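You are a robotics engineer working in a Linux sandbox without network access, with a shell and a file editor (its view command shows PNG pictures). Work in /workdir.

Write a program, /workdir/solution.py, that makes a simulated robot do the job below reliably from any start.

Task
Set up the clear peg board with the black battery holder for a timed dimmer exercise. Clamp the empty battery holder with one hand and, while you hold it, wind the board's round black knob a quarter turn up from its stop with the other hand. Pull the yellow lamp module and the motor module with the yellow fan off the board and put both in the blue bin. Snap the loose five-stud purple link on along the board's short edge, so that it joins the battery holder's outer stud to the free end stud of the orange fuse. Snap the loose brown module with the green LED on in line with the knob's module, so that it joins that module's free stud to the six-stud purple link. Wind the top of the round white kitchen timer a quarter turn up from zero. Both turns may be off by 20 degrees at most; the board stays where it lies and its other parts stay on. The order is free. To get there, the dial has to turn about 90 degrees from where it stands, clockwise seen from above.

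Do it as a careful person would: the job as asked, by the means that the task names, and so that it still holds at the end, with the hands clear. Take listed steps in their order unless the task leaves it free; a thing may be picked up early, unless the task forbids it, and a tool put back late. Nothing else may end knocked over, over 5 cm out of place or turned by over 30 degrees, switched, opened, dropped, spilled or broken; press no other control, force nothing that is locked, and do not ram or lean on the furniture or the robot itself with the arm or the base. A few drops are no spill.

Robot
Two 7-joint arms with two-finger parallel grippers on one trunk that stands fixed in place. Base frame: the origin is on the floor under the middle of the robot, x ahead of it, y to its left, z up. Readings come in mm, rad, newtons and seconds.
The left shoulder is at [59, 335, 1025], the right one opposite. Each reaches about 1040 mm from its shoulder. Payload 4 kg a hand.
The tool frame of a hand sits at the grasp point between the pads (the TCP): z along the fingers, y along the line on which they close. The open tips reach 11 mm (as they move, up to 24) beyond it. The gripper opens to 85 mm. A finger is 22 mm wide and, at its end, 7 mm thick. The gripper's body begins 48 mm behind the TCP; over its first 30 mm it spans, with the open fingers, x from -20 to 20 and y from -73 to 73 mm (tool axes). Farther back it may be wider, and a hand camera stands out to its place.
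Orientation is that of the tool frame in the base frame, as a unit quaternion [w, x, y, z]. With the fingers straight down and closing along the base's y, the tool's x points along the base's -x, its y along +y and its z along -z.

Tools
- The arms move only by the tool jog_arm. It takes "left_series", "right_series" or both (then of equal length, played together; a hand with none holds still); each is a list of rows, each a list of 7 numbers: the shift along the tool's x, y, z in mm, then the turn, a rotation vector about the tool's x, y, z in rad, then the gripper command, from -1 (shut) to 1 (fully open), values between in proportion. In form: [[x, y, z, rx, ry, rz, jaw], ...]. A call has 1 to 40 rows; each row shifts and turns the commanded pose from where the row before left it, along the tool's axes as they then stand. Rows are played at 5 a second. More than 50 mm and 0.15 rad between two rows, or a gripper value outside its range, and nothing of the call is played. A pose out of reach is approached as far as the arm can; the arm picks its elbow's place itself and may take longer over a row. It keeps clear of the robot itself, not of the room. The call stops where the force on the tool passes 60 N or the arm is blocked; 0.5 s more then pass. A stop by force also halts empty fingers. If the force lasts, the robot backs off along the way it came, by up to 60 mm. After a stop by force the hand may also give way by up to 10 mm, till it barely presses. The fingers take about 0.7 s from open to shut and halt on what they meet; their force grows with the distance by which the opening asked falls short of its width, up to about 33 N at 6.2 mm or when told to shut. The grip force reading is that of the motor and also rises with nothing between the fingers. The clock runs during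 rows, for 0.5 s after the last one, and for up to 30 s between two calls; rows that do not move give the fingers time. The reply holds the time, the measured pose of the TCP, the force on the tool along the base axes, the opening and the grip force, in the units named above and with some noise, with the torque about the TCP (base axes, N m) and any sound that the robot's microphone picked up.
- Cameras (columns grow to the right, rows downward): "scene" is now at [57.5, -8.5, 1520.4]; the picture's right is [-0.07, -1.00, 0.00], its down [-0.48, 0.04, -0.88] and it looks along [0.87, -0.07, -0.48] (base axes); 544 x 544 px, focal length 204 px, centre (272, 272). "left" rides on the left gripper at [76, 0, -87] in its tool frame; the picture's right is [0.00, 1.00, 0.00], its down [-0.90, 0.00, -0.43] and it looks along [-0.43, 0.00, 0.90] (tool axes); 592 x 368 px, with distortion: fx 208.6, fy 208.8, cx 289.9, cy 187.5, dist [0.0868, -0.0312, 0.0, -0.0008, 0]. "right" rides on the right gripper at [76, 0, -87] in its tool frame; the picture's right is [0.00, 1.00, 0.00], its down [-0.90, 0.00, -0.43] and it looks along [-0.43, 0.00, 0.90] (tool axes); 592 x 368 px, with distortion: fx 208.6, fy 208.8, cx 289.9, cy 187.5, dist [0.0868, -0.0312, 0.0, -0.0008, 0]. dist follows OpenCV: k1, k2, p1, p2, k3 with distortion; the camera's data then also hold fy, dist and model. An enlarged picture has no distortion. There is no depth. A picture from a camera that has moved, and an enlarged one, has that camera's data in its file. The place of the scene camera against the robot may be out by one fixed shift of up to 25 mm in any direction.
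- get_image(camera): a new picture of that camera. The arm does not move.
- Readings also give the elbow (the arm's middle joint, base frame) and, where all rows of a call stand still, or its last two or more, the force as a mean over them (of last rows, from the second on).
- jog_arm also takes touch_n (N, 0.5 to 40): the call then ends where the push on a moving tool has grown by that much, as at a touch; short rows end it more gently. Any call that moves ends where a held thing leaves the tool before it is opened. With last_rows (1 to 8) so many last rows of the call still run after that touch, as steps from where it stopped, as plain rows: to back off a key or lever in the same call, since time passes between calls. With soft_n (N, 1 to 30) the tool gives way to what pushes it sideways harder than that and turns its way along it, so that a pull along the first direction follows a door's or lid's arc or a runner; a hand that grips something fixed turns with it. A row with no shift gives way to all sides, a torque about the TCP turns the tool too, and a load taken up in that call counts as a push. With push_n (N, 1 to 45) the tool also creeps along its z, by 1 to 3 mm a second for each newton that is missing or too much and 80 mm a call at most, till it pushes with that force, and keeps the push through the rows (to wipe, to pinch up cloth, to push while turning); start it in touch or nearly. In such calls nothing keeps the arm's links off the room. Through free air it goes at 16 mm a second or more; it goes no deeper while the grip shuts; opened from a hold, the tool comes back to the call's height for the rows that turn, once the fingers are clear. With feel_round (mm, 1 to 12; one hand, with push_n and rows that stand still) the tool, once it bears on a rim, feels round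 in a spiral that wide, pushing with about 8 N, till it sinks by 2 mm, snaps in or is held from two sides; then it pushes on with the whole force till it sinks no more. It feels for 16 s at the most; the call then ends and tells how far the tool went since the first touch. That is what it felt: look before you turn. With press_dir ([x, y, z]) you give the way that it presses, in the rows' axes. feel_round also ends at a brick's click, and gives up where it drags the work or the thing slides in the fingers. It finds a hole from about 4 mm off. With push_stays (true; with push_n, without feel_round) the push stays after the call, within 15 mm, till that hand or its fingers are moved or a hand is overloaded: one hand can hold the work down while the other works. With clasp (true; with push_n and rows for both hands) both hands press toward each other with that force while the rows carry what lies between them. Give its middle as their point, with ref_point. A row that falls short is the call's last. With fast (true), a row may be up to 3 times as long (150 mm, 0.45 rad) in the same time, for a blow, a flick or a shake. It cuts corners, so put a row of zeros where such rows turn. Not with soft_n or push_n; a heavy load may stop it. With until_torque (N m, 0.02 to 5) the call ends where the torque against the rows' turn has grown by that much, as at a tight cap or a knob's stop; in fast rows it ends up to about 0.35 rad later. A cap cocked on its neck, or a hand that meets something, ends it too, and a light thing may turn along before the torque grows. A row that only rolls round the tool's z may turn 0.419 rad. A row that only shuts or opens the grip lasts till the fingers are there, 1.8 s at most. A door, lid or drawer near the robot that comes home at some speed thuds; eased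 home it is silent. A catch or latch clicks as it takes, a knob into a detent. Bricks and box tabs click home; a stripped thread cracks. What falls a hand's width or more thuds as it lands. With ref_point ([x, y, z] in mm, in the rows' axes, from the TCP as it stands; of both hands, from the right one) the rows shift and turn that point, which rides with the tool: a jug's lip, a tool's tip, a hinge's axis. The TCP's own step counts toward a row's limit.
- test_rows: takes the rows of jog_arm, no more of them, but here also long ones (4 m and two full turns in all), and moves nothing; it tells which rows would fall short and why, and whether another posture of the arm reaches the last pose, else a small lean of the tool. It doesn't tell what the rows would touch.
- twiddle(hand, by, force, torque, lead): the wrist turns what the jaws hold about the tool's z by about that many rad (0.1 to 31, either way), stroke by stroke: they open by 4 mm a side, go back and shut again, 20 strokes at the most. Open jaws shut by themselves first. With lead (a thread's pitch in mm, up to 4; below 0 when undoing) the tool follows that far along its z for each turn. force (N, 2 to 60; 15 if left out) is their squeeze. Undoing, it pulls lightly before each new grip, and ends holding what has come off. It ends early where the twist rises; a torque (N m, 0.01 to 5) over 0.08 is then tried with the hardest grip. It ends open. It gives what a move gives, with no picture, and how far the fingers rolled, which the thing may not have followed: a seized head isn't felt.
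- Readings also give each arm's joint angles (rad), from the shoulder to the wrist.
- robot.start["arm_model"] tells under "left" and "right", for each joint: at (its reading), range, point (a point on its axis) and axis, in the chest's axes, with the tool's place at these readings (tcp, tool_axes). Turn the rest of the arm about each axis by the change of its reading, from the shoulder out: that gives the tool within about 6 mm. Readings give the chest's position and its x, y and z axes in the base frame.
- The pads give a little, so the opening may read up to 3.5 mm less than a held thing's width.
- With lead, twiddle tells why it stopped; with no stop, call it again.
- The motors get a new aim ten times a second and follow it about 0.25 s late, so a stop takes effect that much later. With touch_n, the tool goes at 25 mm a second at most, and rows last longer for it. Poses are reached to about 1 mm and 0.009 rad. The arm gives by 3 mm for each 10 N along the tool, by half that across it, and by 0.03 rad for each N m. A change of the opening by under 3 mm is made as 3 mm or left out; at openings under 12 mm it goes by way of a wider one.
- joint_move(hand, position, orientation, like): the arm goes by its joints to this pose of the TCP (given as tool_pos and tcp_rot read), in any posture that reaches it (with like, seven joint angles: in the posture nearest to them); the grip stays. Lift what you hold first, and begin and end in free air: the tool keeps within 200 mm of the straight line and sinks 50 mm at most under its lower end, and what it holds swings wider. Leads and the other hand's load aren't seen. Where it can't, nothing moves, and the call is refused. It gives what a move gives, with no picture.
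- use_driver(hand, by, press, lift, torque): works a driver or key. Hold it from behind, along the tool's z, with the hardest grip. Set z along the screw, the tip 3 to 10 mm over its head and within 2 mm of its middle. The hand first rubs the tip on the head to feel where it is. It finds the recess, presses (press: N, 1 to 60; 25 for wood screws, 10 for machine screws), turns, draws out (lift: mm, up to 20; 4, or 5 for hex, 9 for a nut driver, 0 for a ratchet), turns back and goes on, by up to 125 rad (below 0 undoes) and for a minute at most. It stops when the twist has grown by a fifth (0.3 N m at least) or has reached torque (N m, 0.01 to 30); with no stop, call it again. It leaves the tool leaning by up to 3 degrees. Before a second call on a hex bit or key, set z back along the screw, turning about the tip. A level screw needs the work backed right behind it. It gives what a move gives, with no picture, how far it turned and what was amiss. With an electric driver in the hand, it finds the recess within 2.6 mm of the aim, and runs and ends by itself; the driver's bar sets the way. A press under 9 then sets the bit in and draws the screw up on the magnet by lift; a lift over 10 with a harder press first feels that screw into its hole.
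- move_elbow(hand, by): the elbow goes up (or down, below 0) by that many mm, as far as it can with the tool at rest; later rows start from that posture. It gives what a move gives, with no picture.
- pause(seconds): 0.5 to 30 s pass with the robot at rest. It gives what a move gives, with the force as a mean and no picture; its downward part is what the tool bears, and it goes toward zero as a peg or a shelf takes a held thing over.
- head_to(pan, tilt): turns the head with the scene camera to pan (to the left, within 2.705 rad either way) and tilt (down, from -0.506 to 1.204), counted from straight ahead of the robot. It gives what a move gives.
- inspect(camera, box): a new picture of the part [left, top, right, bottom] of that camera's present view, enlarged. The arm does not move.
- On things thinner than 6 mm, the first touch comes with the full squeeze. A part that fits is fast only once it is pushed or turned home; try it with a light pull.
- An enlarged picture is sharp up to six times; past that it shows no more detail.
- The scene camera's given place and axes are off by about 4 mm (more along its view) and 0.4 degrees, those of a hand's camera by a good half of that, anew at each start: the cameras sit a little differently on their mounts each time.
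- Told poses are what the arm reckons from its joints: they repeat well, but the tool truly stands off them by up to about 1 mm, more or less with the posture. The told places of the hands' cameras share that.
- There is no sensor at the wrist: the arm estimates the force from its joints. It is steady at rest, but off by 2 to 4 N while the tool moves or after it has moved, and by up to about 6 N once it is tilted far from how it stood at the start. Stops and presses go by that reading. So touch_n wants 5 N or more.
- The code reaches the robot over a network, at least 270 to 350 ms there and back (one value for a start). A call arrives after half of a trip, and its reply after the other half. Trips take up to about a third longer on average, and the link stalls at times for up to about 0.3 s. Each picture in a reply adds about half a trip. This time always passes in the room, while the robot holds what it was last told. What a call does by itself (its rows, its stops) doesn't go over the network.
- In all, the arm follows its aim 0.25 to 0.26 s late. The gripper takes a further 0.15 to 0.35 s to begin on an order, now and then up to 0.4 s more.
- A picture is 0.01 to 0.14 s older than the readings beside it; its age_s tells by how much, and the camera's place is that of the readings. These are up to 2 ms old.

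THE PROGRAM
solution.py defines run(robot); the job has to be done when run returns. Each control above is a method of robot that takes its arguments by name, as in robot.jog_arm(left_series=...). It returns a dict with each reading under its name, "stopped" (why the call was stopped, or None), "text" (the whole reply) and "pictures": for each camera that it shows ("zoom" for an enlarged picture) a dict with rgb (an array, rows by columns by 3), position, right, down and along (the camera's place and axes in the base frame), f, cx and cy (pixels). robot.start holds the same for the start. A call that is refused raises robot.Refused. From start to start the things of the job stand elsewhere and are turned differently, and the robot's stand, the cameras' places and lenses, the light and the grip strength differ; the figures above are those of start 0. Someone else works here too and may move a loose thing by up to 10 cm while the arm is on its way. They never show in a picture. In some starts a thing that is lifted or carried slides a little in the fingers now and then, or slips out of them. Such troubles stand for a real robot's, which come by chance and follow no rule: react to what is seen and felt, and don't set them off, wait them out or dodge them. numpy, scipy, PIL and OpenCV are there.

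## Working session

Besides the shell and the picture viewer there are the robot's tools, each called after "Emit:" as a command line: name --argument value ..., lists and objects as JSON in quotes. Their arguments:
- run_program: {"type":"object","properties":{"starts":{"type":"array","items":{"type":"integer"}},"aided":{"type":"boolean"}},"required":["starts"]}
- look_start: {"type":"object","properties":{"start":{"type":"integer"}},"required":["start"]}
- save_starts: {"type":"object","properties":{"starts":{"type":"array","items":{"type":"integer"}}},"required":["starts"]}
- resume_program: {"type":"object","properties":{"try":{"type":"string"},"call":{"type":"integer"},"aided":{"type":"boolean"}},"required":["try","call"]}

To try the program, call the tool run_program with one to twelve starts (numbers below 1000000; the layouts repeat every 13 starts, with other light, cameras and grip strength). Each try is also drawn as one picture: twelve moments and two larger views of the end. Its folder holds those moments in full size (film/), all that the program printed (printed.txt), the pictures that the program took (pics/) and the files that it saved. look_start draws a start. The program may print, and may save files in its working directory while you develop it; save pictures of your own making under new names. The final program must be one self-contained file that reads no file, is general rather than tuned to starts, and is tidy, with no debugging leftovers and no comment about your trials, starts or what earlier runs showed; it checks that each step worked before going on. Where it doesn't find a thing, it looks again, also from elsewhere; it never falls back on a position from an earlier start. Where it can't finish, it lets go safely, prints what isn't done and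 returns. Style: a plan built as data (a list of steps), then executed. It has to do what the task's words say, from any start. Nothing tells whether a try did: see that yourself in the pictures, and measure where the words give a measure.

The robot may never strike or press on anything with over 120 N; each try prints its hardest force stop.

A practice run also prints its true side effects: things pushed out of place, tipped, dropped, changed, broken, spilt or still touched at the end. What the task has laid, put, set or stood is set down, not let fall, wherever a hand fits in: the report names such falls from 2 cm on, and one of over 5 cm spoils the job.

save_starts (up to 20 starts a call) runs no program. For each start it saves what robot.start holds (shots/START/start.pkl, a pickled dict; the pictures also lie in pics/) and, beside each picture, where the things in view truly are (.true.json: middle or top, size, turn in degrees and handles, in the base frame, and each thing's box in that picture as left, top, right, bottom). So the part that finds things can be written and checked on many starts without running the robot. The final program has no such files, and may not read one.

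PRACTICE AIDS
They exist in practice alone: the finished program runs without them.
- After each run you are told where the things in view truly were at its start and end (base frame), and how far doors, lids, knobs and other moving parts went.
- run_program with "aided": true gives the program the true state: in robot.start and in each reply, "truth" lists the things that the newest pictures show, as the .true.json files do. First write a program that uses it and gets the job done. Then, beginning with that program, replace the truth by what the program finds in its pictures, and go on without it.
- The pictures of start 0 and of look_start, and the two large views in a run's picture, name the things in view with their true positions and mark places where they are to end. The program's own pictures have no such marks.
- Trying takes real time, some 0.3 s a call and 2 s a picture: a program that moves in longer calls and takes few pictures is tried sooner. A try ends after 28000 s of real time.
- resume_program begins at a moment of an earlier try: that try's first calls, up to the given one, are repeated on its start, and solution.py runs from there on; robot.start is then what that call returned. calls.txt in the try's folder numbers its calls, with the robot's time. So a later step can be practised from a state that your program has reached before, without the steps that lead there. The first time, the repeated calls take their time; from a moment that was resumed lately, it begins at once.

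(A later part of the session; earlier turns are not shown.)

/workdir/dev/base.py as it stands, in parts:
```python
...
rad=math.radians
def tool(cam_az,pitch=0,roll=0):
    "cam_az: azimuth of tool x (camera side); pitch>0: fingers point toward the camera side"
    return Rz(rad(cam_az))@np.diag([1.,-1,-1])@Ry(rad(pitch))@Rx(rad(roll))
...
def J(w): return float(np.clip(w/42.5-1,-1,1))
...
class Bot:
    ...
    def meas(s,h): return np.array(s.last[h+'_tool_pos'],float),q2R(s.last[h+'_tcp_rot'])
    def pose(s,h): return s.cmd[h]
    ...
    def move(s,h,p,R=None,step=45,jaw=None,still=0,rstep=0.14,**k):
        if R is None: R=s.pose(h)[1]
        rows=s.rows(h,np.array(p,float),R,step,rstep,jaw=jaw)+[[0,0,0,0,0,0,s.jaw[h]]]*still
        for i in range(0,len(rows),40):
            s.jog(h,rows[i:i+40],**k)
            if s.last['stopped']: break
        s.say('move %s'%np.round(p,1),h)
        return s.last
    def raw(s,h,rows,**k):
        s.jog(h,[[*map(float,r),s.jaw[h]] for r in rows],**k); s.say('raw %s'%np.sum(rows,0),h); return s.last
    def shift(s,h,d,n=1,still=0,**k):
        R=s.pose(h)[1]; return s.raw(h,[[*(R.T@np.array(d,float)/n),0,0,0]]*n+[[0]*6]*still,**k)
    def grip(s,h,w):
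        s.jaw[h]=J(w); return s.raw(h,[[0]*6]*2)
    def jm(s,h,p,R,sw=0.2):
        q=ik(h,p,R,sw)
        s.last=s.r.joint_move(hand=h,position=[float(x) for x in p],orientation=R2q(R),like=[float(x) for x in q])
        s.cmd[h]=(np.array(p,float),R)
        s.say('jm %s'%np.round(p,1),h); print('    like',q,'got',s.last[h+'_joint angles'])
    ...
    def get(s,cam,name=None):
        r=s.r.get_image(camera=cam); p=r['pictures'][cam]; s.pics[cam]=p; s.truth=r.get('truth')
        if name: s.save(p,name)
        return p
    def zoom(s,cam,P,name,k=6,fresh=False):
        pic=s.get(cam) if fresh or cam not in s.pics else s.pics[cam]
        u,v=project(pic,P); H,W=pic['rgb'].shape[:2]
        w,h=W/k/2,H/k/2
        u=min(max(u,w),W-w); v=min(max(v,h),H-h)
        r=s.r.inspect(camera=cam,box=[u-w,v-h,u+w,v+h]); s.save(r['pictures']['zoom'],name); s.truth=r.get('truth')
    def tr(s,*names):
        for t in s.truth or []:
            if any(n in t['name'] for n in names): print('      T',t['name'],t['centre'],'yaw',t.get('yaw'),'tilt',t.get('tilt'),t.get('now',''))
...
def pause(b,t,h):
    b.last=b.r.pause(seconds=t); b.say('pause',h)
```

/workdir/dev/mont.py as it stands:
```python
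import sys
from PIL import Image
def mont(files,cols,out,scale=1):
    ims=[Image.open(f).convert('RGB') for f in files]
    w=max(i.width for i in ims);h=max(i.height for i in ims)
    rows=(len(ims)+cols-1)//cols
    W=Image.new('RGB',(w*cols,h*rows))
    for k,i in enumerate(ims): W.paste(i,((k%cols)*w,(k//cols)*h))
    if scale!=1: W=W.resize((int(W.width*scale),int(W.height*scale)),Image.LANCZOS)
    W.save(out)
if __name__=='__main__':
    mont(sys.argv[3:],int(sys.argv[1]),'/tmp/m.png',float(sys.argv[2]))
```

View /tmp/m.png

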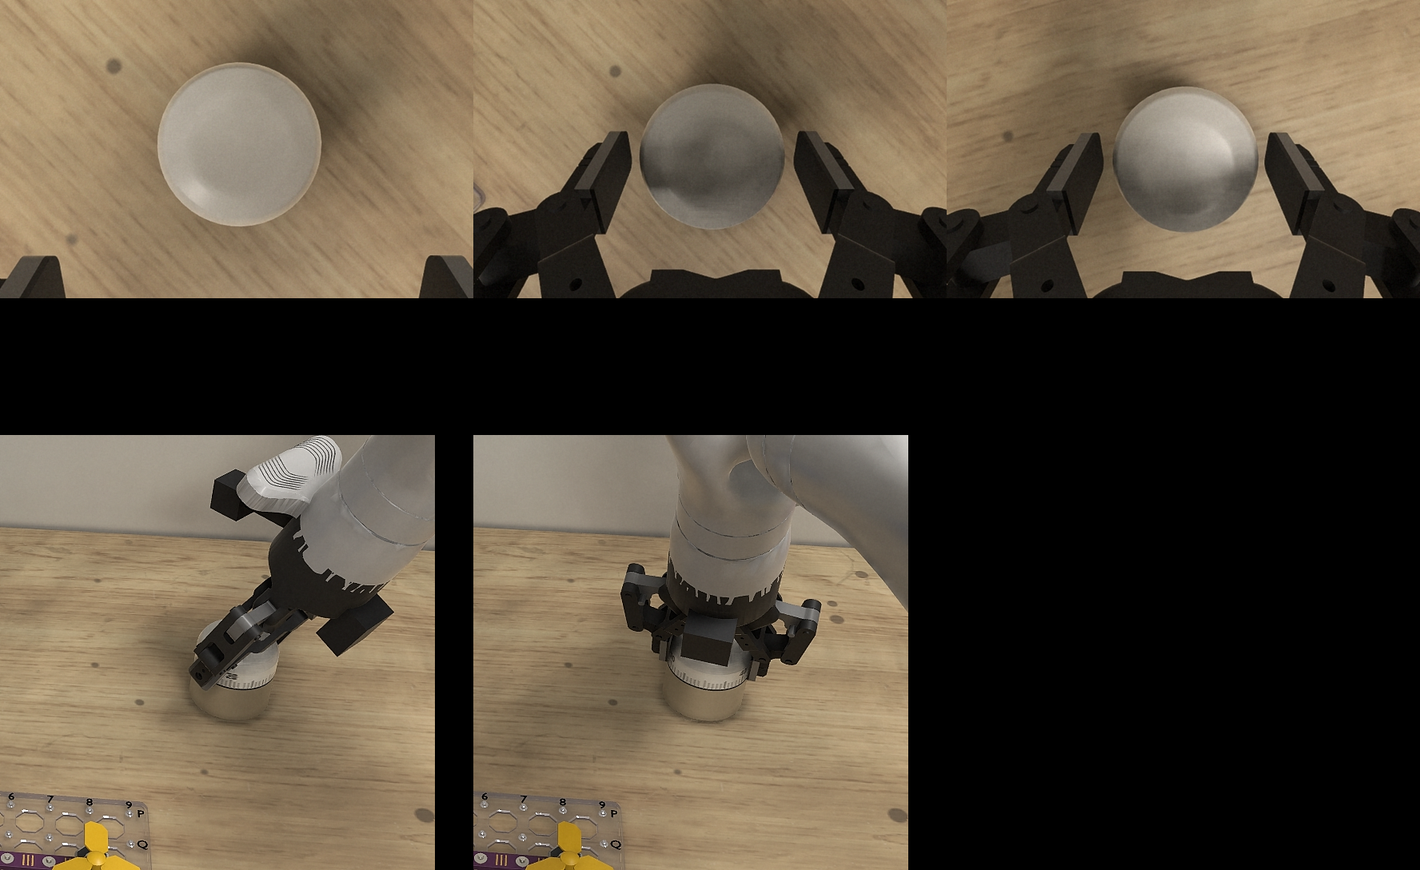

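View /workdir/start0/pics/000_scene.png

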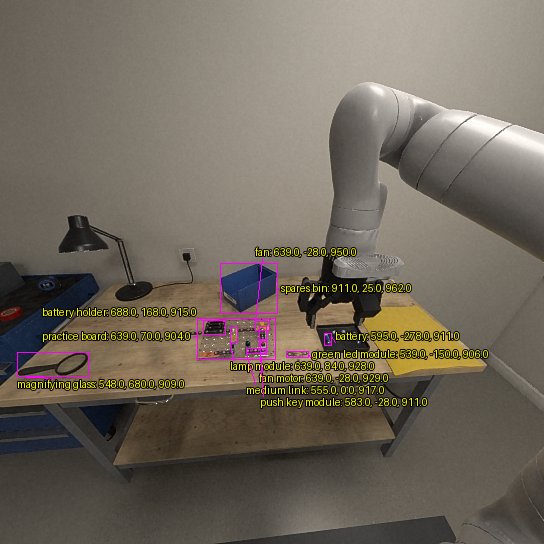

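```bash
cd /workdir; cat dev/base.py > solution.py; cat >> solution.py <<'EOF'
def run(robot):
    b=Bot(robot); h='right'
    c=np.array([764,-139,0.]); az=15
    p,R=b.pose(h)
    piv=c+[0,0,948]
    dn=[float(x) for x in R.T@np.array([0,0,-1.])]
    ref=[float(x) for x in R.T@(piv-p)]
    b.raw(h,[[0]*6]*5,push_n=15,press_dir=dn); b.get(h); b.tr('dial','timer')
    for k in range(9):
        p,R=b.meas(h)
        dn=R.T@np.array([0,0,-1.])
        ref=[float(x) for x in R.T@(np.array([c[0],c[1],p[2]])-p)]
        b.raw(h,[[0,0,0,*(dn*rad(10)/3)]]*3+[[0]*6]*2,push_n=15,press_dir=[float(x) for x in dn],ref_point=ref); b.get(h); b.tr('dial','timer')
    b.zoom('scene',c+[0,0,940],'ts1',6,True)
    b.grip(h,78)
    b.shift(h,[0,0,60],n=4)
    for k in range(3):
        pause(b,20,h); b.get(h); b.tr('dial','timer')
    b.zoom(h,c+[0,0,940],'t2',1.5,True)
EOF
```

```text
(no output)
```

Emit:
resume_program --try "runs/010_start11" --call 35 --aided true

```text
start 11: the program ran to its end; ended at 150 s after 32 calls; force stops 0; side effects: none; picture: runs/011_start11/film.png
truly, at the start (base frame, mm): battery holder middle [590.0, 168.0, 915.0], turned -90.0 degrees; dimmer knob middle [485.0, 28.0, 924.0], turned to 0.0 degrees (shut 0.0, open 270.0); lamp module middle [541.0, 84.0, 928.0], turned -90.0 degrees; spares bin middle [766.0, 292.0, 962.0], turned 6.0 degrees; fan motor middle [541.0, -28.0, 929.0], turned -90.0 degrees; practice board middle [541.0, 70.0, 904.0], turned -90.0 degrees; dial middle [764.0, -139.0, 948.0], turned to 0.0 degrees (shut 0.0, open 355.0); medium link middle [457.0, 112.0, 917.0], turned -90.0 degrees; fuse module middle [457.0, 168.0, 910.0], turned -90.0 degrees; lamp switch module middle [485.0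, 84.0, 910.0], turned -90.0 degrees; green led module middle [441.0, -150.0, 906.0], turned 0.0 degrees; fan middle [541.0, -28.0, 950.0], turned to -0.0 degrees (shut 0.0, open 360.0); medium link middle [457.0, 0.0, 917.0], turned -90.0 degrees; fan key middle [485.0, -28.0, 920.0], slid to -0.0 (shut 0.0, open 3.0); dimmer module middle [485.0, 28.0, 911.0], turned -90.0 degrees; push key module middle [485.0, -28.0, 911.0], turned -90.0 degrees
truly, at the end (base frame, mm): battery holder middle [589.0, 168.0, 915.0], turned -90.0 degrees; dimmer knob middle [485.0, 28.0, 924.0], turned to 0.0 degrees (shut 0.0, open 270.0); lamp module middle [541.0, 84.0, 928.0], turned -90.0 degrees; spares bin middle [766.0, 292.0, 962.0], turned 6.0 degrees; fan motor middle [541.0, -28.0, 929.0], turned -90.0 degrees; practice board middle [541.0, 70.0, 904.0], turned -90.0 degrees; dial middle [767.0, -141.0, 948.0], turned to 1.0 degrees (shut 0.0, open 355.0); kitchen timer middle [767.0, -141.0, 917.0], turned 55.0 degrees; fan middle [541.0, -28.0, 950.0], turned to -0.0 degrees (shut 0.0, open 360.0); six-stud link middle [569.0, 42.0, 910.0], turned -90.0 degrees; five-stud link middle [513.0, 196.0, 917.0], turned 90.0 degrees; fuse module middle [457.0, 168.0, 910.0], turned -90.0 degrees; fan key middle [485.0, -28.0, 920.0], slid to -0.0 (shut 0.0, open 3.0); push key module middle [485.0, -28.0, 911.0], turned -90.0 degrees; battery middle [497.0, -278.0, 911.0], turned 0.0 degrees; battery middle [506.0, -316.0, 911.0], turned 2.0 degrees
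truly, parts that move: dimmer knob turns from 0 (shut) to 270 (open) degrees: 0 at the start, 0 to 0 on the way, 0 at the end; dial turns from 0 (shut) to 355 (open) degrees: 0 at the start, 0 to 7.7 on the way, 1 at the end; fan turns from 0 (shut) to 360 (open) degrees: -0 at the start, -0 to -0 on the way, -0 at the end; fan key slides from 0 (shut) to 3 (open) mm: -0 at the start, -0 to -0 on the way, -0 at the end; left side bench drawer slides from 0 (shut) to 415 (open) mm: 0 at the start, 0 to 0 on the way, 0 at the end
 None tilt None 6.7
      T kitchen timer [766.0, -139.0, 917.0] yaw 114.0 tilt 0 
68.5 raw [ 0.    0.    0.   -0.08 -0.    0.16] r p=[762.3, -138.8, 952.4] F=[-1.3, 1.2, 15.2] T=[0.06, -0.37, -0.05] w=62.2 g=32.7  
      T dial [767.0, -139.0, 948.0] yaw None tilt None 6.9
      T kitchen timer [767.0, -139.0, 917.0] yaw 104.0 tilt 0 
70.8 raw [ 0.    0.    0.   -0.08 -0.    0.16] r p=[762.0, -138.1, 952.3] F=[-1.0, 0.6, 15.3] T=[0.19, -0.31, -0.06] w=62.2 g=33.2  
      T dial [767.0, -139.0, 948.0] yaw None tilt None 7.2
      T kitchen timer [767.0, -139.0, 917.0] yaw 94.0 tilt 0 
73.0 raw [ 0.    0.    0.   -0.08 -0.    0.16] r p=[762.3, -137.8, 952.2] F=[-0.3, 2.2, 15.3] T=[-0.04, -0.16, -0.07] w=62.2 g=32.9  
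      T dial [767.0, -139.0, 948.0] yaw None tilt None 7.4
      T kitchen timer [767.0, -139.0, 917.0] yaw 84.0 tilt 0 
75.2 raw [ 0.    0.    0.   -0.08 -0.    0.16] r p=[762.4, -137.2, 952.1] F=[-1.9, 1.4, 15.4] T=[0.06, -0.23, -0.16] w=62.2 g=32.6  
      T dial [766.0, -140.0, 948.0] yaw None tilt None 7.5
      T kitchen timer [766.0, -140.0, 917.0] yaw 74.0 tilt 0 
77.4 raw [ 0.    0.    0.   -0.08 -0.    0.16] r p=[763.0, -137.1, 952.4] F=[-1.7, 1.6, 13.6] T=[0.13, -0.33, 0.0] w=62.2 g=32.7  
      T dial [767.0, -140.0, 948.0] yaw None tilt None 7.6
      T kitchen timer [767.0, -140.0, 917.0] yaw 64.0 tilt 0 
79.7 raw [ 0.    0.    0.   -0.08 -0.    0.16] r p=[763.2, -138.2, 952.1] F=[-1.1, 1.2, 15.5] T=[-0.12, -0.26, -0.05] w=62.2 g=32.6  
      T dial [766.0, -142.0, 948.0] yaw None tilt None 7.7
      T kitchen timer [766.0, -142.0, 917.0] yaw 55.0 tilt 0 
83.2 raw [0 0 0 0 0 0] r p=[763.7, -137.8, 952.1] F=[-0.6, 1.1, 0.5] T=[0.01, -0.17, -0.2] w=78.1 g=0.0  
84.9 raw [ 26.49   0.52 -53.83   0.     0.     0.  ] r p=[762.6, -139.2, 996.4] F=[-0.4, 0.2, 0.7] T=[0.02, -0.13, -0.2] w=78.1 g=0.1  
105.7 pause r p=[762.5, -139.0, 996.9] F=[-0.5, 0.0, 0.5] T=[0.1, -0.14, -0.21] w=78.1 g=0.1  
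      T dial [767.0, -141.0, 948.0] yaw None tilt None 5.1
      T kitchen timer [767.0, -141.0, 917.0] yaw 55.0 tilt 0 
126.9 pause r p=[762.5, -139.0, 996.9] F=[-0.4, 0.1, 0.6] T=[0.09, -0.12, -0.21] w=78.1 g=0.0  
      T dial [767.0, -141.0, 948.0] yaw None tilt None 3.0
      T kitchen timer [767.0, -141.0, 917.0] yaw 55.0 tilt 0 
148.2 pause r p=[762.5, -139.0, 996.9] F=[-0.2, 0.1, 0.6] T=[0.08, -0.11, -0.22] w=78.1 g=0.1  
      T dial [767.0, -141.0, 948.0] yaw None tilt None 1.0
      T kitchen timer [767.0, -141.0, 917.0] yaw 55.0 tilt 0
```

```bash
cd /workdir; head -12 runs/011_start11/printed.txt; cat dev/base.py > solution.py; cat >> solution.py <<'EOF'
def run(robot):
    b=Bot(robot); h='right'
    c=np.array([764,-139,0.]); az=15
    p,R=b.pose(h)
    dn=[float(x) for x in R.T@np.array([0,0,-1.])]
    for F in [25,25,25,32,32,32,40,40,40]:
        p,R=b.meas(h)
        dn=R.T@np.array([0,0,-1.])
        ref=[float(x) for x in R.T@(np.array([c[0],c[1],p[2]])-p)]
        b.raw(h,[[0]*6]*6+[[0,0,0,*(dn*rad(10)/3)]]*3+[[0]*6]*2,push_n=F,press_dir=[float(x) for x in dn],ref_point=ref); b.get(h); b.tr('dial','timer')
    b.zoom('scene',c+[0,0,940],'ts1',6,True)
    b.grip(h,78)
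    b.shift(h,[0,0,60],n=4)
    b.zoom(h,c+[0,0,940],'t2',1.5,True); b.tr('dial','timer')
EOF
```

```text
59.6 raw [0 0 0 0 0 0] r p=[761.5, -142.2, 952.4] F=[-5.1, -2.2, 14.4] T=[0.15, -0.12, -0.39] w=62.2 g=33.1  
      T dial [765.0, -139.0, 948.0] yaw None tilt None 0.1
      T kitchen timer [765.0, -139.0, 917.0] yaw 137.0 tilt 0 
61.9 raw [ 0.    0.    0.   -0.08 -0.    0.16] r p=[762.1, -140.6, 952.5] F=[-2.1, -0.6, 14.6] T=[0.02, 0.07, -0.22] w=62.2 g=33.2  
      T dial [766.0, -138.0, 948.0] yaw None tilt None 5.4
      T kitchen timer [766.0, -138.0, 917.0] yaw 132.0 tilt 0 
64.1 raw [ 0.    0.    0.   -0.08 -0.    0.16] r p=[762.2, -139.9, 952.3] F=[-1.8, 0.8, 15.7] T=[-0.19, 0.07, -0.3] w=62.2 g=33.1  
      T dial [766.0, -138.0, 948.0] yaw None tilt None 6.3
      T kitchen timer [766.0, -138.0, 917.0] yaw 123.0 tilt 0 
66.3 raw [ 0.    0.    0.   -0.08 -0.    0.16] r p=[762.0, -139.6, 952.3] F=[-2.1, 0.0, 14.4] T=[0.06, -0.19, -0.03] w=62.2 g=33.2  
      T dial [766.0, -139.0, 948.0] yaw None tilt None 6.7
      T kitchen timer [766.0, -139.0, 917.0] yaw 114.0 tilt 0 
```

Emit:
resume_program --try "runs/010_start11" --call 35 --aided true

```text
start 11: the program ran to its end; ended at 95 s after 24 calls; force stops 0; side effects: none; picture: runs/012_start11/film.png
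truly, at the start (base frame, mm): battery holder middle [590.0, 168.0, 915.0], turned -90.0 degrees; dimmer knob middle [485.0, 28.0, 924.0], turned to 0.0 degrees (shut 0.0, open 270.0); lamp module middle [541.0, 84.0, 928.0], turned -90.0 degrees; spares bin middle [766.0, 292.0, 962.0], turned 6.0 degrees; fan motor middle [541.0, -28.0, 929.0], turned -90.0 degrees; practice board middle [541.0, 70.0, 904.0], turned -90.0 degrees; dial middle [764.0, -139.0, 948.0], turned to 0.0 degrees (shut 0.0, open 355.0); medium link middle [457.0, 112.0, 917.0], turned -90.0 degrees; fuse module middle [457.0, 168.0, 910.0], turned -90.0 degrees; lamp switch module middle [485.0, 84.0, 910.0], turned -90.0 degrees; green led module middle [441.0, -150.0, 906.0], turned 0.0 degrees; fan middle [541.0, -28.0, 950.0], turned to -0.0 degrees (shut 0.0, open 360.0); medium link middle [457.0, 0.0, 917.0], turned -90.0 degrees; fan key middle [485.0, -28.0, 920.0], slid to -0.0 (shut 0.0, open 3.0); dimmer module middle [485.0, 28.0, 911.0], turned -90.0 degrees; push key module middle [485.0, -28.0, 911.0], turned -90.0 degrees
truly, at the end (base frame, mm): battery holder middle [589.0, 168.0, 915.0], turned -90.0 degrees; dimmer knob middle [485.0, 28.0, 924.0], turned to 0.0 degrees (shut 0.0, open 270.0); lamp module middle [541.0, 84.0, 928.0], turned -90.0 degrees; spares bin middle [766.0, 292.0, 962.0], turned 6.0 degrees; fan motor middle [541.0, -28.0, 929.0], turned -90.0 degrees; practice board middle [541.0, 70.0, 904.0], turned -90.0 degrees; dial middle [777.0, -147.0, 948.0], turned to 5.6 degrees (shut 0.0, open 355.0); kitchen timer middle [777.0, -147.0, 917.0], turned 58.0 degrees; fan middle [541.0, -28.0, 950.0], turned to -0.0 degrees (shut 0.0, open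 360.0); six-stud link middle [569.0, 42.0, 910.0], turned -90.0 degrees; five-stud link middle [513.0, 196.0, 917.0], turned 90.0 degrees; fuse module middle [457.0, 168.0, 910.0], turned -90.0 degrees; battery middle [497.0, -278.0, 911.0], turned 0.0 degrees; push key module middle [485.0, -28.0, 911.0], turned -90.0 degrees; magnifying glass middle [448.0, 680.0, 909.0], turned -80.0 degrees; battery middle [506.0, -316.0, 911.0], turned 2.0 degrees
truly, parts that move: dimmer knob turns from 0 (shut) to 270 (open) degrees: 0 at the start, 0 to 0 on the way, 0 at the end; dial turns from 0 (shut) to 355 (open) degrees: 0 at the start, 0 to 9.1 on the way, 5.6 at the end; fan turns from 0 (shut) to 360 (open) degrees: -0 at the start, -0 to -0 on the way, -0 at the end; fan key slides from 0 (shut) to 3 (open) mm: -0 at the start, -0 to -0 on the way, -0 at the end

67.7 raw [ 0.    0.    0.   -0.08 -0.    0.16] r p=[764.7, -138.6, 947.1] F=[0.3, 0.6, 23.8] T=[0.06, -0.14, -0.12] w=61.4 g=32.1  
      T dial [769.0, -137.0, 948.0] yaw None tilt None 9.0
      T kitchen timer [769.0, -137.0, 917.0] yaw 116.0 tilt 0 
71.1 raw [ 0.    0.    0.   -0.08 -0.    0.16] r p=[764.8, -138.8, 923.8] F=[-0.8, -0.3, 25.6] T=[0.29, -0.13, -0.14] w=61.4 g=32.9  
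      T dial [769.0, -138.0, 948.0] yaw None tilt None 8.2
      T kitchen timer [769.0, -139.0, 917.0] yaw 107.0 tilt 0 
74.5 raw [ 0.    0.    0.   -0.08 -0.    0.16] r p=[764.2, -138.6, 921.7] F=[-5.3, -0.5, 31.5] T=[0.26, -0.28, 0.1] w=61.4 g=32.8  
      T dial [769.0, -139.0, 948.0] yaw None tilt None 8.1
      T kitchen timer [769.0, -139.0, 917.0] yaw 97.0 tilt 0 
78.0 raw [ 0.    0.    0.   -0.08 -0.    0.16] r p=[764.2, -138.6, 921.8] F=[-4.7, -0.3, 31.7] T=[0.27, -0.42, 0.18] w=61.4 g=32.8  
      T dial [769.0, -140.0, 948.0] yaw None tilt None 7.8
      T kitchen timer [769.0, -140.0, 917.0] yaw 87.0 tilt 0 
81.9 raw [ 0.    0.    0.   -0.08 -0.    0.16] r p=[764.8, -138.9, 921.8] F=[-2.2, -0.1, 0.9] T=[0.0, -0.2, -0.22] w=61.4 g=32.2 STOP ['stops so far: 1', 'stopped in row 11 (right hand): the arm was blocked (hand on something outside); the commanded pose is now the measured one']
      T dial [769.0, -141.0, 948.0] yaw None tilt None 7.2
      T kitchen timer [769.0, -141.0, 917.0] yaw 77.0 tilt 0 
85.3 raw [ 0.    0.    0.   -0.08 -0.    0.15] r p=[769.6, -140.5, 921.7] F=[-6.4, -3.6, 39.2] T=[-0.59, 0.33, -0.02] w=61.4 g=32.4  ['stops so far: 1']
      T dial [774.0, -143.0, 948.0] yaw None tilt None 6.6
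      T kitchen timer [774.0, -143.0, 917.0] yaw 68.0 tilt 0 
89.3 raw [ 0.    0.    0.   -0.08  0.    0.15] r p=[773.2, -143.1, 921.8] F=[-3.1, -0.7, 2.6] T=[0.12, -0.01, 0.0] w=61.4 g=32.9 STOP ['stops so far: 2', 'stopped in row 11 (right hand): the arm was blocked (hand on something outside); the commanded pose is now the measured one']
      T dial [777.0, -147.0, 948.0] yaw None tilt None 6.2
      T kitchen timer [777.0, -147.0, 918.0] yaw 58.0 tilt 0 
92.4 raw [0 0 0 0 0 0] r p=[774.0, -143.1, 921.4] F=[-0.3, 0.0, -0.2] T=[0.08, -0.2, -0.06] w=78.8 g=0.0  ['stops so far: 2']
94.0 raw [ 29.38   0.05 -52.32   0.     0.     0.  ] r p=[773.6, -143.9, 980.4] F=[-1.4, -0.3, -0.3] T=[0.1, -0.37, -0.03] w=78.8 g=0.0  ['stops so far: 2']
      T dial [777.0, -147.0, 948.0] yaw None tilt None 5.7
      T kitchen timer [777.0, -147.0, 917.0] yaw 58.0 tilt 0
```

```bash
cd /workdir; cat runs/012_start11/printed.txt
```

```text
60.9 raw [ 0.    0.    0.   -0.07 -0.    0.16] r p=[763.7, -139.6, 951.6] F=[-4.2, -0.7, 23.9] T=[-0.05, -0.27, -0.03] w=62.2 g=32.6  
      T dial [768.0, -137.0, 948.0] yaw None tilt None 1.9
      T kitchen timer [768.0, -137.0, 917.0] yaw 129.0 tilt 0 
64.3 raw [ 0.    0.    0.   -0.08 -0.    0.16] r p=[763.4, -138.8, 948.3] F=[-2.3, 0.8, 24.1] T=[-0.09, -0.24, -0.15] w=62.2 g=32.5  
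      T dial [768.0, -137.0, 948.0] yaw None tilt None 9.1
      T kitchen timer [768.0, -137.0, 917.0] yaw 126.0 tilt 0 
67.7 raw [ 0.    0.    0.   -0.08 -0.    0.16] r p=[764.7, -138.6, 947.1] F=[0.3, 0.6, 23.8] T=[0.06, -0.14, -0.12] w=61.4 g=32.1  
      T dial [769.0, -137.0, 948.0] yaw None tilt None 9.0
      T kitchen timer [769.0, -137.0, 917.0] yaw 116.0 tilt 0 
71.1 raw [ 0.    0.    0.   -0.08 -0.    0.16] r p=[764.8, -138.8, 923.8] F=[-0.8, -0.3, 25.6] T=[0.29, -0.13, -0.14] w=61.4 g=32.9  
      T dial [769.0, -138.0, 948.0] yaw None tilt None 8.2
      T kitchen timer [769.0, -139.0, 917.0] yaw 107.0 tilt 0 
74.5 raw [ 0.    0.    0.   -0.08 -0.    0.16] r p=[764.2, -138.6, 921.7] F=[-5.3, -0.5, 31.5] T=[0.26, -0.28, 0.1] w=61.4 g=32.8  
      T dial [769.0, -139.0, 948.0] yaw None tilt None 8.1
      T kitchen timer [769.0, -139.0, 917.0] yaw 97.0 tilt 0 
78.0 raw [ 0.    0.    0.   -0.08 -0.    0.16] r p=[764.2, -138.6, 921.8] F=[-4.7, -0.3, 31.7] T=[0.27, -0.42, 0.18] w=61.4 g=32.8  
      T dial [769.0, -140.0, 948.0] yaw None tilt None 7.8
      T kitchen timer [769.0, -140.0, 917.0] yaw 87.0 tilt 0 
81.9 raw [ 0.    0.    0.   -0.08 -0.    0.16] r p=[764.8, -138.9, 921.8] F=[-2.2, -0.1, 0.9] T=[0.0, -0.2, -0.22] w=61.4 g=32.2 STOP ['stops so far: 1', 'stopped in row 11 (right hand): the arm was blocked (hand on something outside); the commanded pose is now the measured one']
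      T dial [769.0, -141.0, 948.0] yaw None tilt None 7.2
      T kitchen timer [769.0, -141.0, 917.0] yaw 77.0 tilt 0 
85.3 raw [ 0.    0.    0.   -0.08 -0.    0.15] r p=[769.6, -140.5, 921.7] F=[-6.4, -3.6, 39.2] T=[-0.59, 0.33, -0.02] w=61.4 g=32.4  ['stops so far: 1']
      T dial [774.0, -143.0, 948.0] yaw None tilt None 6.6
      T kitchen timer [774.0, -143.0, 917.0] yaw 68.0 tilt 0 
89.3 raw [ 0.    0.    0.   -0.08  0.    0.15] r p=[773.2, -143.1, 921.8] F=[-3.1, -0.7, 2.6] T=[0.12, -0.01, 0.0] w=61.4 g=32.9 STOP ['stops so far: 2', 'stopped in row 11 (right hand): the arm was blocked (hand on something outside); the commanded pose is now the measured one']
      T dial [777.0, -147.0, 948.0] yaw None tilt None 6.2
      T kitchen timer [777.0, -147.0, 918.0] yaw 58.0 tilt 0 
92.4 raw [0 0 0 0 0 0] r p=[774.0, -143.1, 921.4] F=[-0.3, 0.0, -0.2] T=[0.08, -0.2, -0.06] w=78.8 g=0.0  ['stops so far: 2']
94.0 raw [ 29.38   0.05 -52.32   0.     0.     0.  ] r p=[773.6, -143.9, 980.4] F=[-1.4, -0.3, -0.3] T=[0.1, -0.37, -0.03] w=78.8 g=0.0  ['stops so far: 2']
      T dial [777.0, -147.0, 948.0] yaw None tilt None 5.7
      T kitchen timer [777.0, -147.0, 917.0] yaw 58.0 tilt 0 
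```

```bash
cd /workdir; cat dev/base.py > solution.py; cat >> solution.py <<'EOF'
def run(robot):
    b=Bot(robot); h='right'
    c=np.array([613,-91,0.])
    b.move('left',[350,500,1200],None)
    first=True
    for az in [-20,40,100]:
        R=tool(az,60)
        p=c+[0,0,990]-R[:,2]*70
        if first: b.jm(h,p,R); first=False
        else: b.move(h,p,R)
        b.zoom(h,c+[0,0,935],'s%d'%az,3,True); b.tr('dial','timer')
    R=tool(60,0)
    b.move(h,c+[0,0,1020],R,jaw=J(46))
    b.move(h,c+[0,0,985],R)
    b.move(h,c+[0,0,960],R,step=2,touch_n=6)
    b.zoom('scene',c+[0,0,940],'ts0',6,True)
    for F in [20,30,30,30,40,40,40,45,45,45]:
        b.raw(h,[[0]*6]*4+[[0,0,0,0,0,rad(10)/3]]*3+[[0]*6]*2,push_n=F); b.get(h); b.tr('dial','timer')
    b.zoom('scene',c+[0,0,940],'ts1',6,True)
    b.shift(h,[0,0,70],n=4)
    b.zoom(h,c+[0,0,940],'t2',1.5,True); b.tr('dial','timer')
EOF
```

```text
(no output)
```

Emit:
run_program --starts '[9]' --aided true

```text
start 9: the program ran to its end; ended at 69 s after 40 calls; force stops 1, the hardest at 63 N; side effects: none; picture: runs/013_start9/film.png
truly, at the start (base frame, mm): battery holder middle [580.0, 251.0, 915.0], turned -90.0 degrees; dimmer knob middle [476.0, 111.0, 924.0], turned to 0.0 degrees (shut 0.0, open 270.0); lamp module middle [532.0, 167.0, 928.0], turned -90.0 degrees; spares bin middle [829.0, -56.0, 962.0], turned 31.0 degrees; fan motor middle [533.0, 55.0, 929.0], turned -90.0 degrees; practice board middle [532.0, 153.0, 904.0], turned -90.0 degrees; dial middle [613.0, -91.0, 948.0], turned to 0.0 degrees (shut 0.0, open 355.0); fan middle [533.0, 55.0, 950.0], turned to -0.0 degrees (shut 0.0, open 360.0); fan key middle [477.0, 55.0, 920.0], slid to -0.0 (shut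 0.0, open 3.0); green led module middle [520.0, -100.0, 906.0], turned 0.0 degrees; medium link middle [448.0, 195.0, 917.0], turned -90.0 degrees; medium link middle [448.0, 83.0, 917.0], turned -90.0 degrees; push key module middle [477.0, 55.0, 911.0], turned -90.0 degrees; fuse module middle [447.0, 251.0, 910.0], turned -90.0 degrees; lamp switch module middle [476.0, 167.0, 910.0], turned -90.0 degrees; dimmer module middle [476.0, 111.0, 911.0], turned -90.0 degrees
truly, at the end (base frame, mm): battery holder middle [580.0, 251.0, 915.0], turned -90.0 degrees; dimmer knob middle [476.0, 111.0, 924.0], turned to 0.0 degrees (shut 0.0, open 270.0); lamp module middle [532.0, 167.0, 928.0], turned -90.0 degrees; spares bin middle [829.0, -56.0, 962.0], turned 31.0 degrees; fan motor middle [533.0, 55.0, 929.0], turned -90.0 degrees; practice board middle [532.0, 153.0, 904.0], turned -90.0 degrees; dial middle [614.0, -91.0, 948.0], turned to 66.3 degrees (shut 0.0, open 355.0); kitchen timer middle [614.0, -91.0, 917.0], turned 101.0 degrees; green led module middle [520.0, -100.0, 906.0], turned 0.0 degrees; battery middle [576.0, -228.0, 911.0], turned 0.0 degrees; fan middle [533.0, 55.0, 950.0], turned to -0.0 degrees (shut 0.0, open 360.0); battery middle [585.0, -266.0, 911.0], turned 2.0 degrees; fan key middle [477.0, 55.0, 920.0], slid to -0.0 (shut 0.0, open 3.0); battery tray middle [578.0, -285.0, 910.0], turned 0.0 degrees; push key module middle [477.0, 55.0, 911.0], turned -90.0 degrees; battery middle [586.0, -304.0, 911.0], turned 2.0 degrees
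truly, parts that move: dimmer knob turns from 0 (shut) to 270 (open) degrees: 0 at the start, 0 to 0 on the way, 0 at the end; dial turns from 0 (shut) to 355 (open) degrees: 0 at the start, 0 to 67.5 on the way, 66.3 at the end; fan turns from 0 (shut) to 360 (open) degrees: -0 at the start, -0 to -0 on the way, -0 at the end; fan key slides from 0 (shut) to 3 (open) mm: -0 at the start, -0 to -0 on the way, -0 at the end
.0, 40.4] T=[-0.3, 0.43, 0.02] w=47.2 g=19.8  
      T dial [614.0, -91.0, 948.0] yaw None tilt None 60.6
      T kitchen timer [614.0, -91.0, 917.0] yaw 101.0 tilt 0 
58.5 raw [0.   0.   0.   0.   0.   0.17] r p=[615.3, -92.3, 982.9] F=[-0.7, 1.0, 2.6] T=[-0.1, 0.22, -0.09] w=41.6 g=0.9 STOP ['right hand out of reach, approached as far as the arm can: row 7 (row 7: joint 6, 7 at its end (1 is at the shoulder); short by 0.0 mm and 0.017 rad)', 'stops so far: 1, the hardest at 63 N', 'stopped in row 8 (right hand): the force on the tool passed its limit at 63 N (the readings are from after the stop); the commanded pose is now the me']
      T dial [614.0, -91.0, 948.0] yaw None tilt None 67.4
      T kitchen timer [614.0, -91.0, 917.0] yaw 101.0 tilt 0 
60.6 raw [0.   0.   0.   0.   0.   0.17] r p=[615.0, -93.4, 980.7] F=[0.5, 0.7, 1.9] T=[0.04, 0.39, 0.07] w=46.4 g=0.6  ['right hand out of reach, approached as far as the arm can: row 1 (row 1: joint 7 at its end (1 is at the shoulder); short by 0.0 mm and 0.0 rad)', 'stops so far: 1, the hardest at 63 N']
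      T dial [614.0, -91.0, 948.0] yaw None tilt None 67.2
      T kitchen timer [614.0, -91.0, 917.0] yaw 101.0 tilt 0 
62.8 raw [0.   0.   0.   0.   0.   0.17] r p=[614.9, -93.3, 980.7] F=[0.4, 0.7, 1.8] T=[0.04, 0.4, 0.08] w=46.4 g=0.5  ['right hand out of reach, approached as far as the arm can: row 1 (row 1: joint 7 at its end (1 is at the shoulder); short by 0.0 mm and 0.0 rad)', 'stops so far: 1, the hardest at 63 N']
      T dial [614.0, -91.0, 948.0] yaw None tilt None 67.0
      T kitchen timer [614.0, -91.0, 917.0] yaw 101.0 tilt 0 
64.9 raw [0.   0.   0.   0.   0.   0.17] r p=[614.9, -93.3, 980.7] F=[0.3, 0.7, 1.9] T=[0.04, 0.4, 0.06] w=46.4 g=0.2  ['right hand out of reach, approached as far as the arm can: row 1 (row 1: joint 7 at its end (1 is at the shoulder); short by 0.0 mm and 0.0 rad)', 'stops so far: 1, the hardest at 63 N']
      T dial [614.0, -91.0, 948.0] yaw None tilt None 66.9
      T kitchen timer [614.0, -91.0, 917.0] yaw 101.0 tilt 0 
68.2 raw [  1.04  -1.46 -69.98   0.     0.     0.  ] r p=[614.5, -92.3, 993.7] F=[0.7, -0.3, -0.7] T=[-0.01, 0.17, -0.06] w=46.4 g=0.0  ['right hand out of reach, approached as far as the arm can: row 1 (row 1: joint 6, 7 at its end (1 is at the shoulder); short by 3.0 mm and 0.0 rad)', 'stops so far: 1, the hardest at 63 N']
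      T dial [614.0, -91.0, 948.0] yaw None tilt None 66.3
      T kitchen timer [614.0, -91.0, 917.0] yaw 101.0 tilt 0
```

```bash
cd /workdir; d=runs/013_start9; cat $d/printed.txt; python3 dev/mont.py 3 0.9 $d/s-20.png $d/s40.png $d/s100.png $d/ts0.png $d/ts1.png
```

```text
2.2 move [ 350  500 1200] l p=[350.0, 501.1, 1200.0] F=[0.5, -1.8, -0.6] T=[0.19, 0.1, -0.09] w=85.3 g=0.0  
16.7 jm [ 556.   -70.3 1025. ] r p=[556.0, -70.4, 1025.5] F=[0.6, 1.9, 0.7] T=[-0.12, 0.1, -0.41] w=85.3 g=0.0  
    like [ 0.69  0.52 -0.39  1.83  1.43  1.22 -2.23] got [0.709, 0.524, -0.36, 1.827, 1.431, 1.203, -2.229]
      T dial [613.0, -91.0, 948.0] yaw None tilt None 0.0
      T kitchen timer [613.0, -91.0, 917.0] yaw 101.0 tilt 0 
21.2 move [ 566.6 -130.  1025. ] r p=[565.9, -129.6, 1025.3] F=[-0.8, 3.4, 0.1] T=[-0.29, 0.13, -0.31] w=85.3 g=0.0  
      T dial [613.0, -91.0, 948.0] yaw None tilt None 0.0
      T kitchen timer [613.0, -91.0, 917.0] yaw 101.0 tilt 0 
25.1 move [ 623.5 -150.7 1025. ] r p=[623.9, -151.0, 1024.4] F=[0.7, 5.1, -1.1] T=[-0.31, 0.12, 0.33] w=85.3 g=0.1  
      T dial [613.0, -91.0, 948.0] yaw None tilt None 0.0
      T kitchen timer [613.0, -91.0, 917.0] yaw 101.0 tilt 0 
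29.3 move [ 613.  -91. 1020.] r p=[612.7, -90.9, 1019.8] F=[0.9, 0.2, -1.6] T=[0.03, 0.25, -0.03] w=45.9 g=0.0  
30.6 move [613. -91. 985.] r p=[612.8, -91.5, 985.4] F=[0.1, 0.1, -1.8] T=[-0.05, 0.08, -0.06] w=45.9 g=0.0  
32.7 move [613. -91. 960.] r p=[613.0, -90.7, 980.9] F=[1.4, 0.4, -1.3] T=[-0.1, 0.43, 0.05] w=46.4 g=0.8 STOP 
37.2 raw [0.   0.   0.   0.   0.   0.17] r p=[614.0, -91.0, 980.5] F=[-3.0, -1.5, 21.8] T=[0.1, 0.37, -0.17] w=46.7 g=18.2  
      T dial [613.0, -91.0, 948.0] yaw None tilt None 10.0
      T kitchen timer [613.0, -91.0, 917.0] yaw 101.0 tilt 0 
41.7 raw [0.   0.   0.   0.   0.   0.17] r p=[614.3, -90.5, 980.8] F=[-2.7, -0.8, 31.8] T=[-0.09, 0.5, -0.12] w=45.9 g=11.2  
      T dial [614.0, -91.0, 948.0] yaw None tilt None 20.9
      T kitchen timer [614.0, -91.0, 917.0] yaw 101.0 tilt 0 
45.2 raw [0.   0.   0.   0.   0.   0.17] r p=[615.3, -91.5, 979.8] F=[-3.1, -2.2, 34.7] T=[0.13, 0.44, -0.09] w=48.3 g=16.2  
      T dial [614.0, -91.0, 948.0] yaw None tilt None 31.0
      T kitchen timer [614.0, -91.0, 917.0] yaw 101.0 tilt 0 
49.0 raw [0.   0.   0.   0.   0.   0.17] r p=[615.2, -91.0, 976.0] F=[2.0, 0.9, 25.3] T=[-0.18, 0.38, 0.03] w=61.3 g=13.1  
      T dial [614.0, -91.0, 948.0] yaw None tilt None 41.1
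      T kitchen timer [614.0, -91.0, 917.0] yaw 101.0 tilt 0 
52.3 raw [0.   0.   0.   0.   0.   0.17] r p=[615.4, -91.6, 980.0] F=[-2.1, -2.9, 40.5] T=[-0.03, 0.48, 0.05] w=47.2 g=19.9  
      T dial [614.0, -91.0, 948.0] yaw None tilt None 50.9
      T kitchen timer [614.0, -91.0, 917.0] yaw 101.0 tilt 0 
55.5 raw [0.   0.   0.   0.   0.   0.17] r p=[615.6, -91.7, 980.0] F=[0.6, 0.0, 40.4] T=[-0.3, 0.43, 0.02] w=47.2 g=19.8  
      T dial [614.0, -91.0, 948.0] yaw None tilt None 60.6
      T kitchen timer [614.0, -91.0, 917.0] yaw 101.0 tilt 0 
58.5 raw [0.   0.   0.   0.   0.   0.17] r p=[615.3, -92.3, 982.9] F=[-0.7, 1.0, 2.6] T=[-0.1, 0.22, -0.09] w=41.6 g=0.9 STOP ['right hand out of reach, approached as far as the arm can: row 7 (row 7: joint 6, 7 at its end (1 is at the shoulder); short by 0.0 mm and 0.017 rad)', 'stops so far: 1, the hardest at 63 N', 'stopped in row 8 (right hand): the force on the tool passed its limit at 63 N (the readings are from after the stop); the commanded pose is now the me']
      T dial [614.0, -91.0, 948.0] yaw None tilt None 67.4
      T kitchen timer [614.0, -91.0, 917.0] yaw 101.0 tilt 0 
60.6 raw [0.   0.   0.   0.   0.   0.17] r p=[615.0, -93.4, 980.7] F=[0.5, 0.7, 1.9] T=[0.04, 0.39, 0.07] w=46.4 g=0.6  ['right hand out of reach, approached as far as the arm can: row 1 (row 1: joint 7 at its end (1 is at the shoulder); short by 0.0 mm and 0.0 rad)', 'stops so far: 1, the hardest at 63 N']
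      T dial [614.0, -91.0, 948.0] yaw None tilt None 67.2
      T kitchen timer [614.0, -91.0, 917.0] yaw 101.0 tilt 0 
62.8 raw [0.   0.   0.   0.   0.   0.17] r p=[614.9, -93.3, 980.7] F=[0.4, 0.7, 1.8] T=[0.04, 0.4, 0.08] w=46.4 g=0.5  ['right hand out of reach, approached as far as the arm can: row 1 (row 1: joint 7 at its end (1 is at the shoulder); short by 0.0 mm and 0.0 rad)', 'stops so far: 1, the hardest at 63 N']
      T dial [614.0, -91.0, 948.0] yaw None tilt None 67.0
      T kitchen timer [614.0, -91.0, 917.0] yaw 101.0 tilt 0 
64.9 raw [0.   0.   0.   0.   0.   0.17] r p=[614.9, -93.3, 980.7] F=[0.3, 0.7, 1.9] T=[0.04, 0.4, 0.06] w=46.4 g=0.2  ['right hand out of reach, approached as far as the arm can: row 1 (row 1: joint 7 at its end (1 is at the shoulder); short by 0.0 mm and 0.0 rad)', 'stops so far: 1, the hardest at 63 N']
      T dial [614.0, -91.0, 948.0] yaw None tilt None 66.9
      T kitchen timer [614.0, -91.0, 917.0] yaw 101.0 tilt 0 
68.2 raw [  1.04  -1.46 -69.98   0.     0.     0.  ] r p=[614.5, -92.3, 993.7] F=[0.7, -0.3, -0.7] T=[-0.01, 0.17, -0.06] w=46.4 g=0.0  ['right hand out of reach, approached as far as the arm can: row 1 (row 1: joint 6, 7 at its end (1 is at the shoulder); short by 3.0 mm and 0.0 rad)', 'stops so far: 1, the hardest at 63 N']
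      T dial [614.0, -91.0, 948.0] yaw None tilt None 66.3
      T kitchen timer [614.0, -91.0, 917.0] yaw 101.0 tilt 0 
```

View /tmp/m.png

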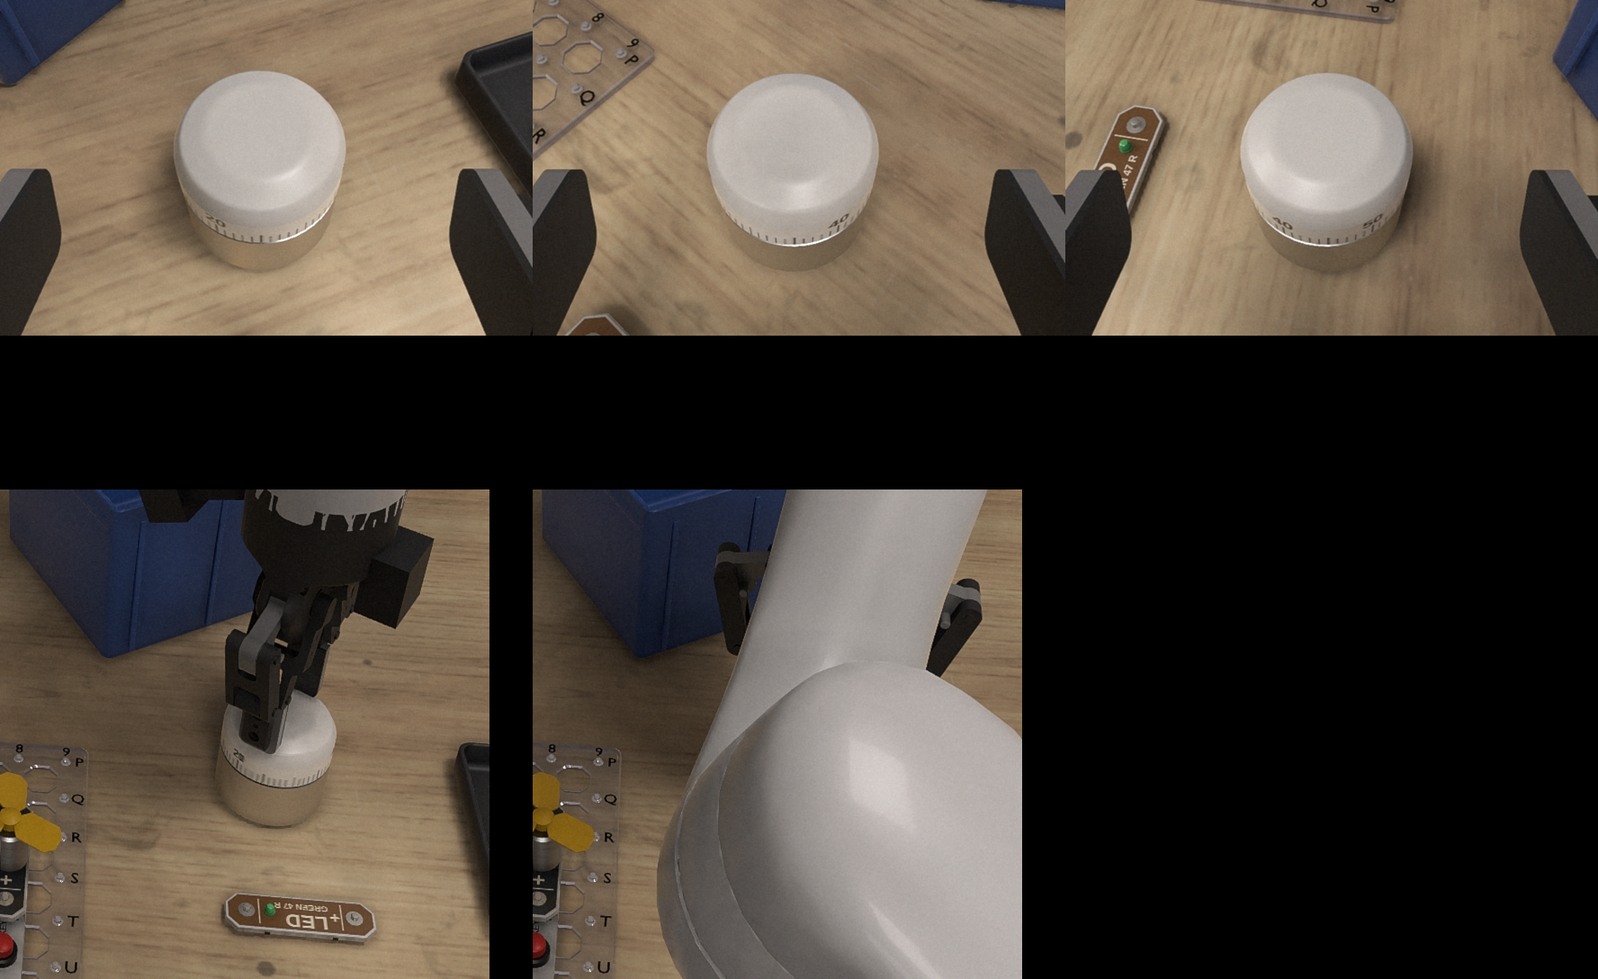

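```bash
cd /workdir; cat dev/base.py > solution.py; cat >> solution.py <<'EOF'
def run(robot):
    b=Bot(robot); h='right'
    bx=[t for t in robot.start['truth'] if t['name']=='practice board']
    c=np.array([851,-308,0.])
    az=2; al=25
    def pose(a,z,w):
        R=tool(a,al)
        return c+[0,0,z]-R@np.array([-11,0,23.]),R
    first=True
    for w,F in [(32,15),(32,20),(32,25),(32,35),(38,20),(38,35)]:
        p,R=pose(az+15,985,w)
        if first: b.jm(h,p+[0,0,30],R); first=False
        b.move(h,p,R,jaw=J(w),still=3)
        b.move(h,pose(az+15,950,w)[0],R,step=2,touch_n=5)
        f0=np.array(b.last[h+'_contact_force'])
        dn=R.T@np.array([0,0,-1.]); pd=dn*np.array([0.5,0.5,1]); pd/=np.linalg.norm(pd)
        b.raw(h,[[0]*6]*8,push_n=F,press_dir=[float(x) for x in pd]); b.get(h); b.tr('dial','timer')
        b.raw(h,[[0,0,0,*(dn*rad(30)/10)]]*10+[[0]*6]*2,push_n=F,press_dir=[float(x) for x in pd],ref_point=[-11,0,23.]); b.get(h); b.tr('dial','timer')
        b.raw(h,[[*(-pd*5),0,0,0]]*7); b.cmd[h]=b.meas(h)
    b.zoom(h,c+[0,0,940],'t2',1.5,True); b.tr('dial','timer')
EOF
```

```text
(no output)
```

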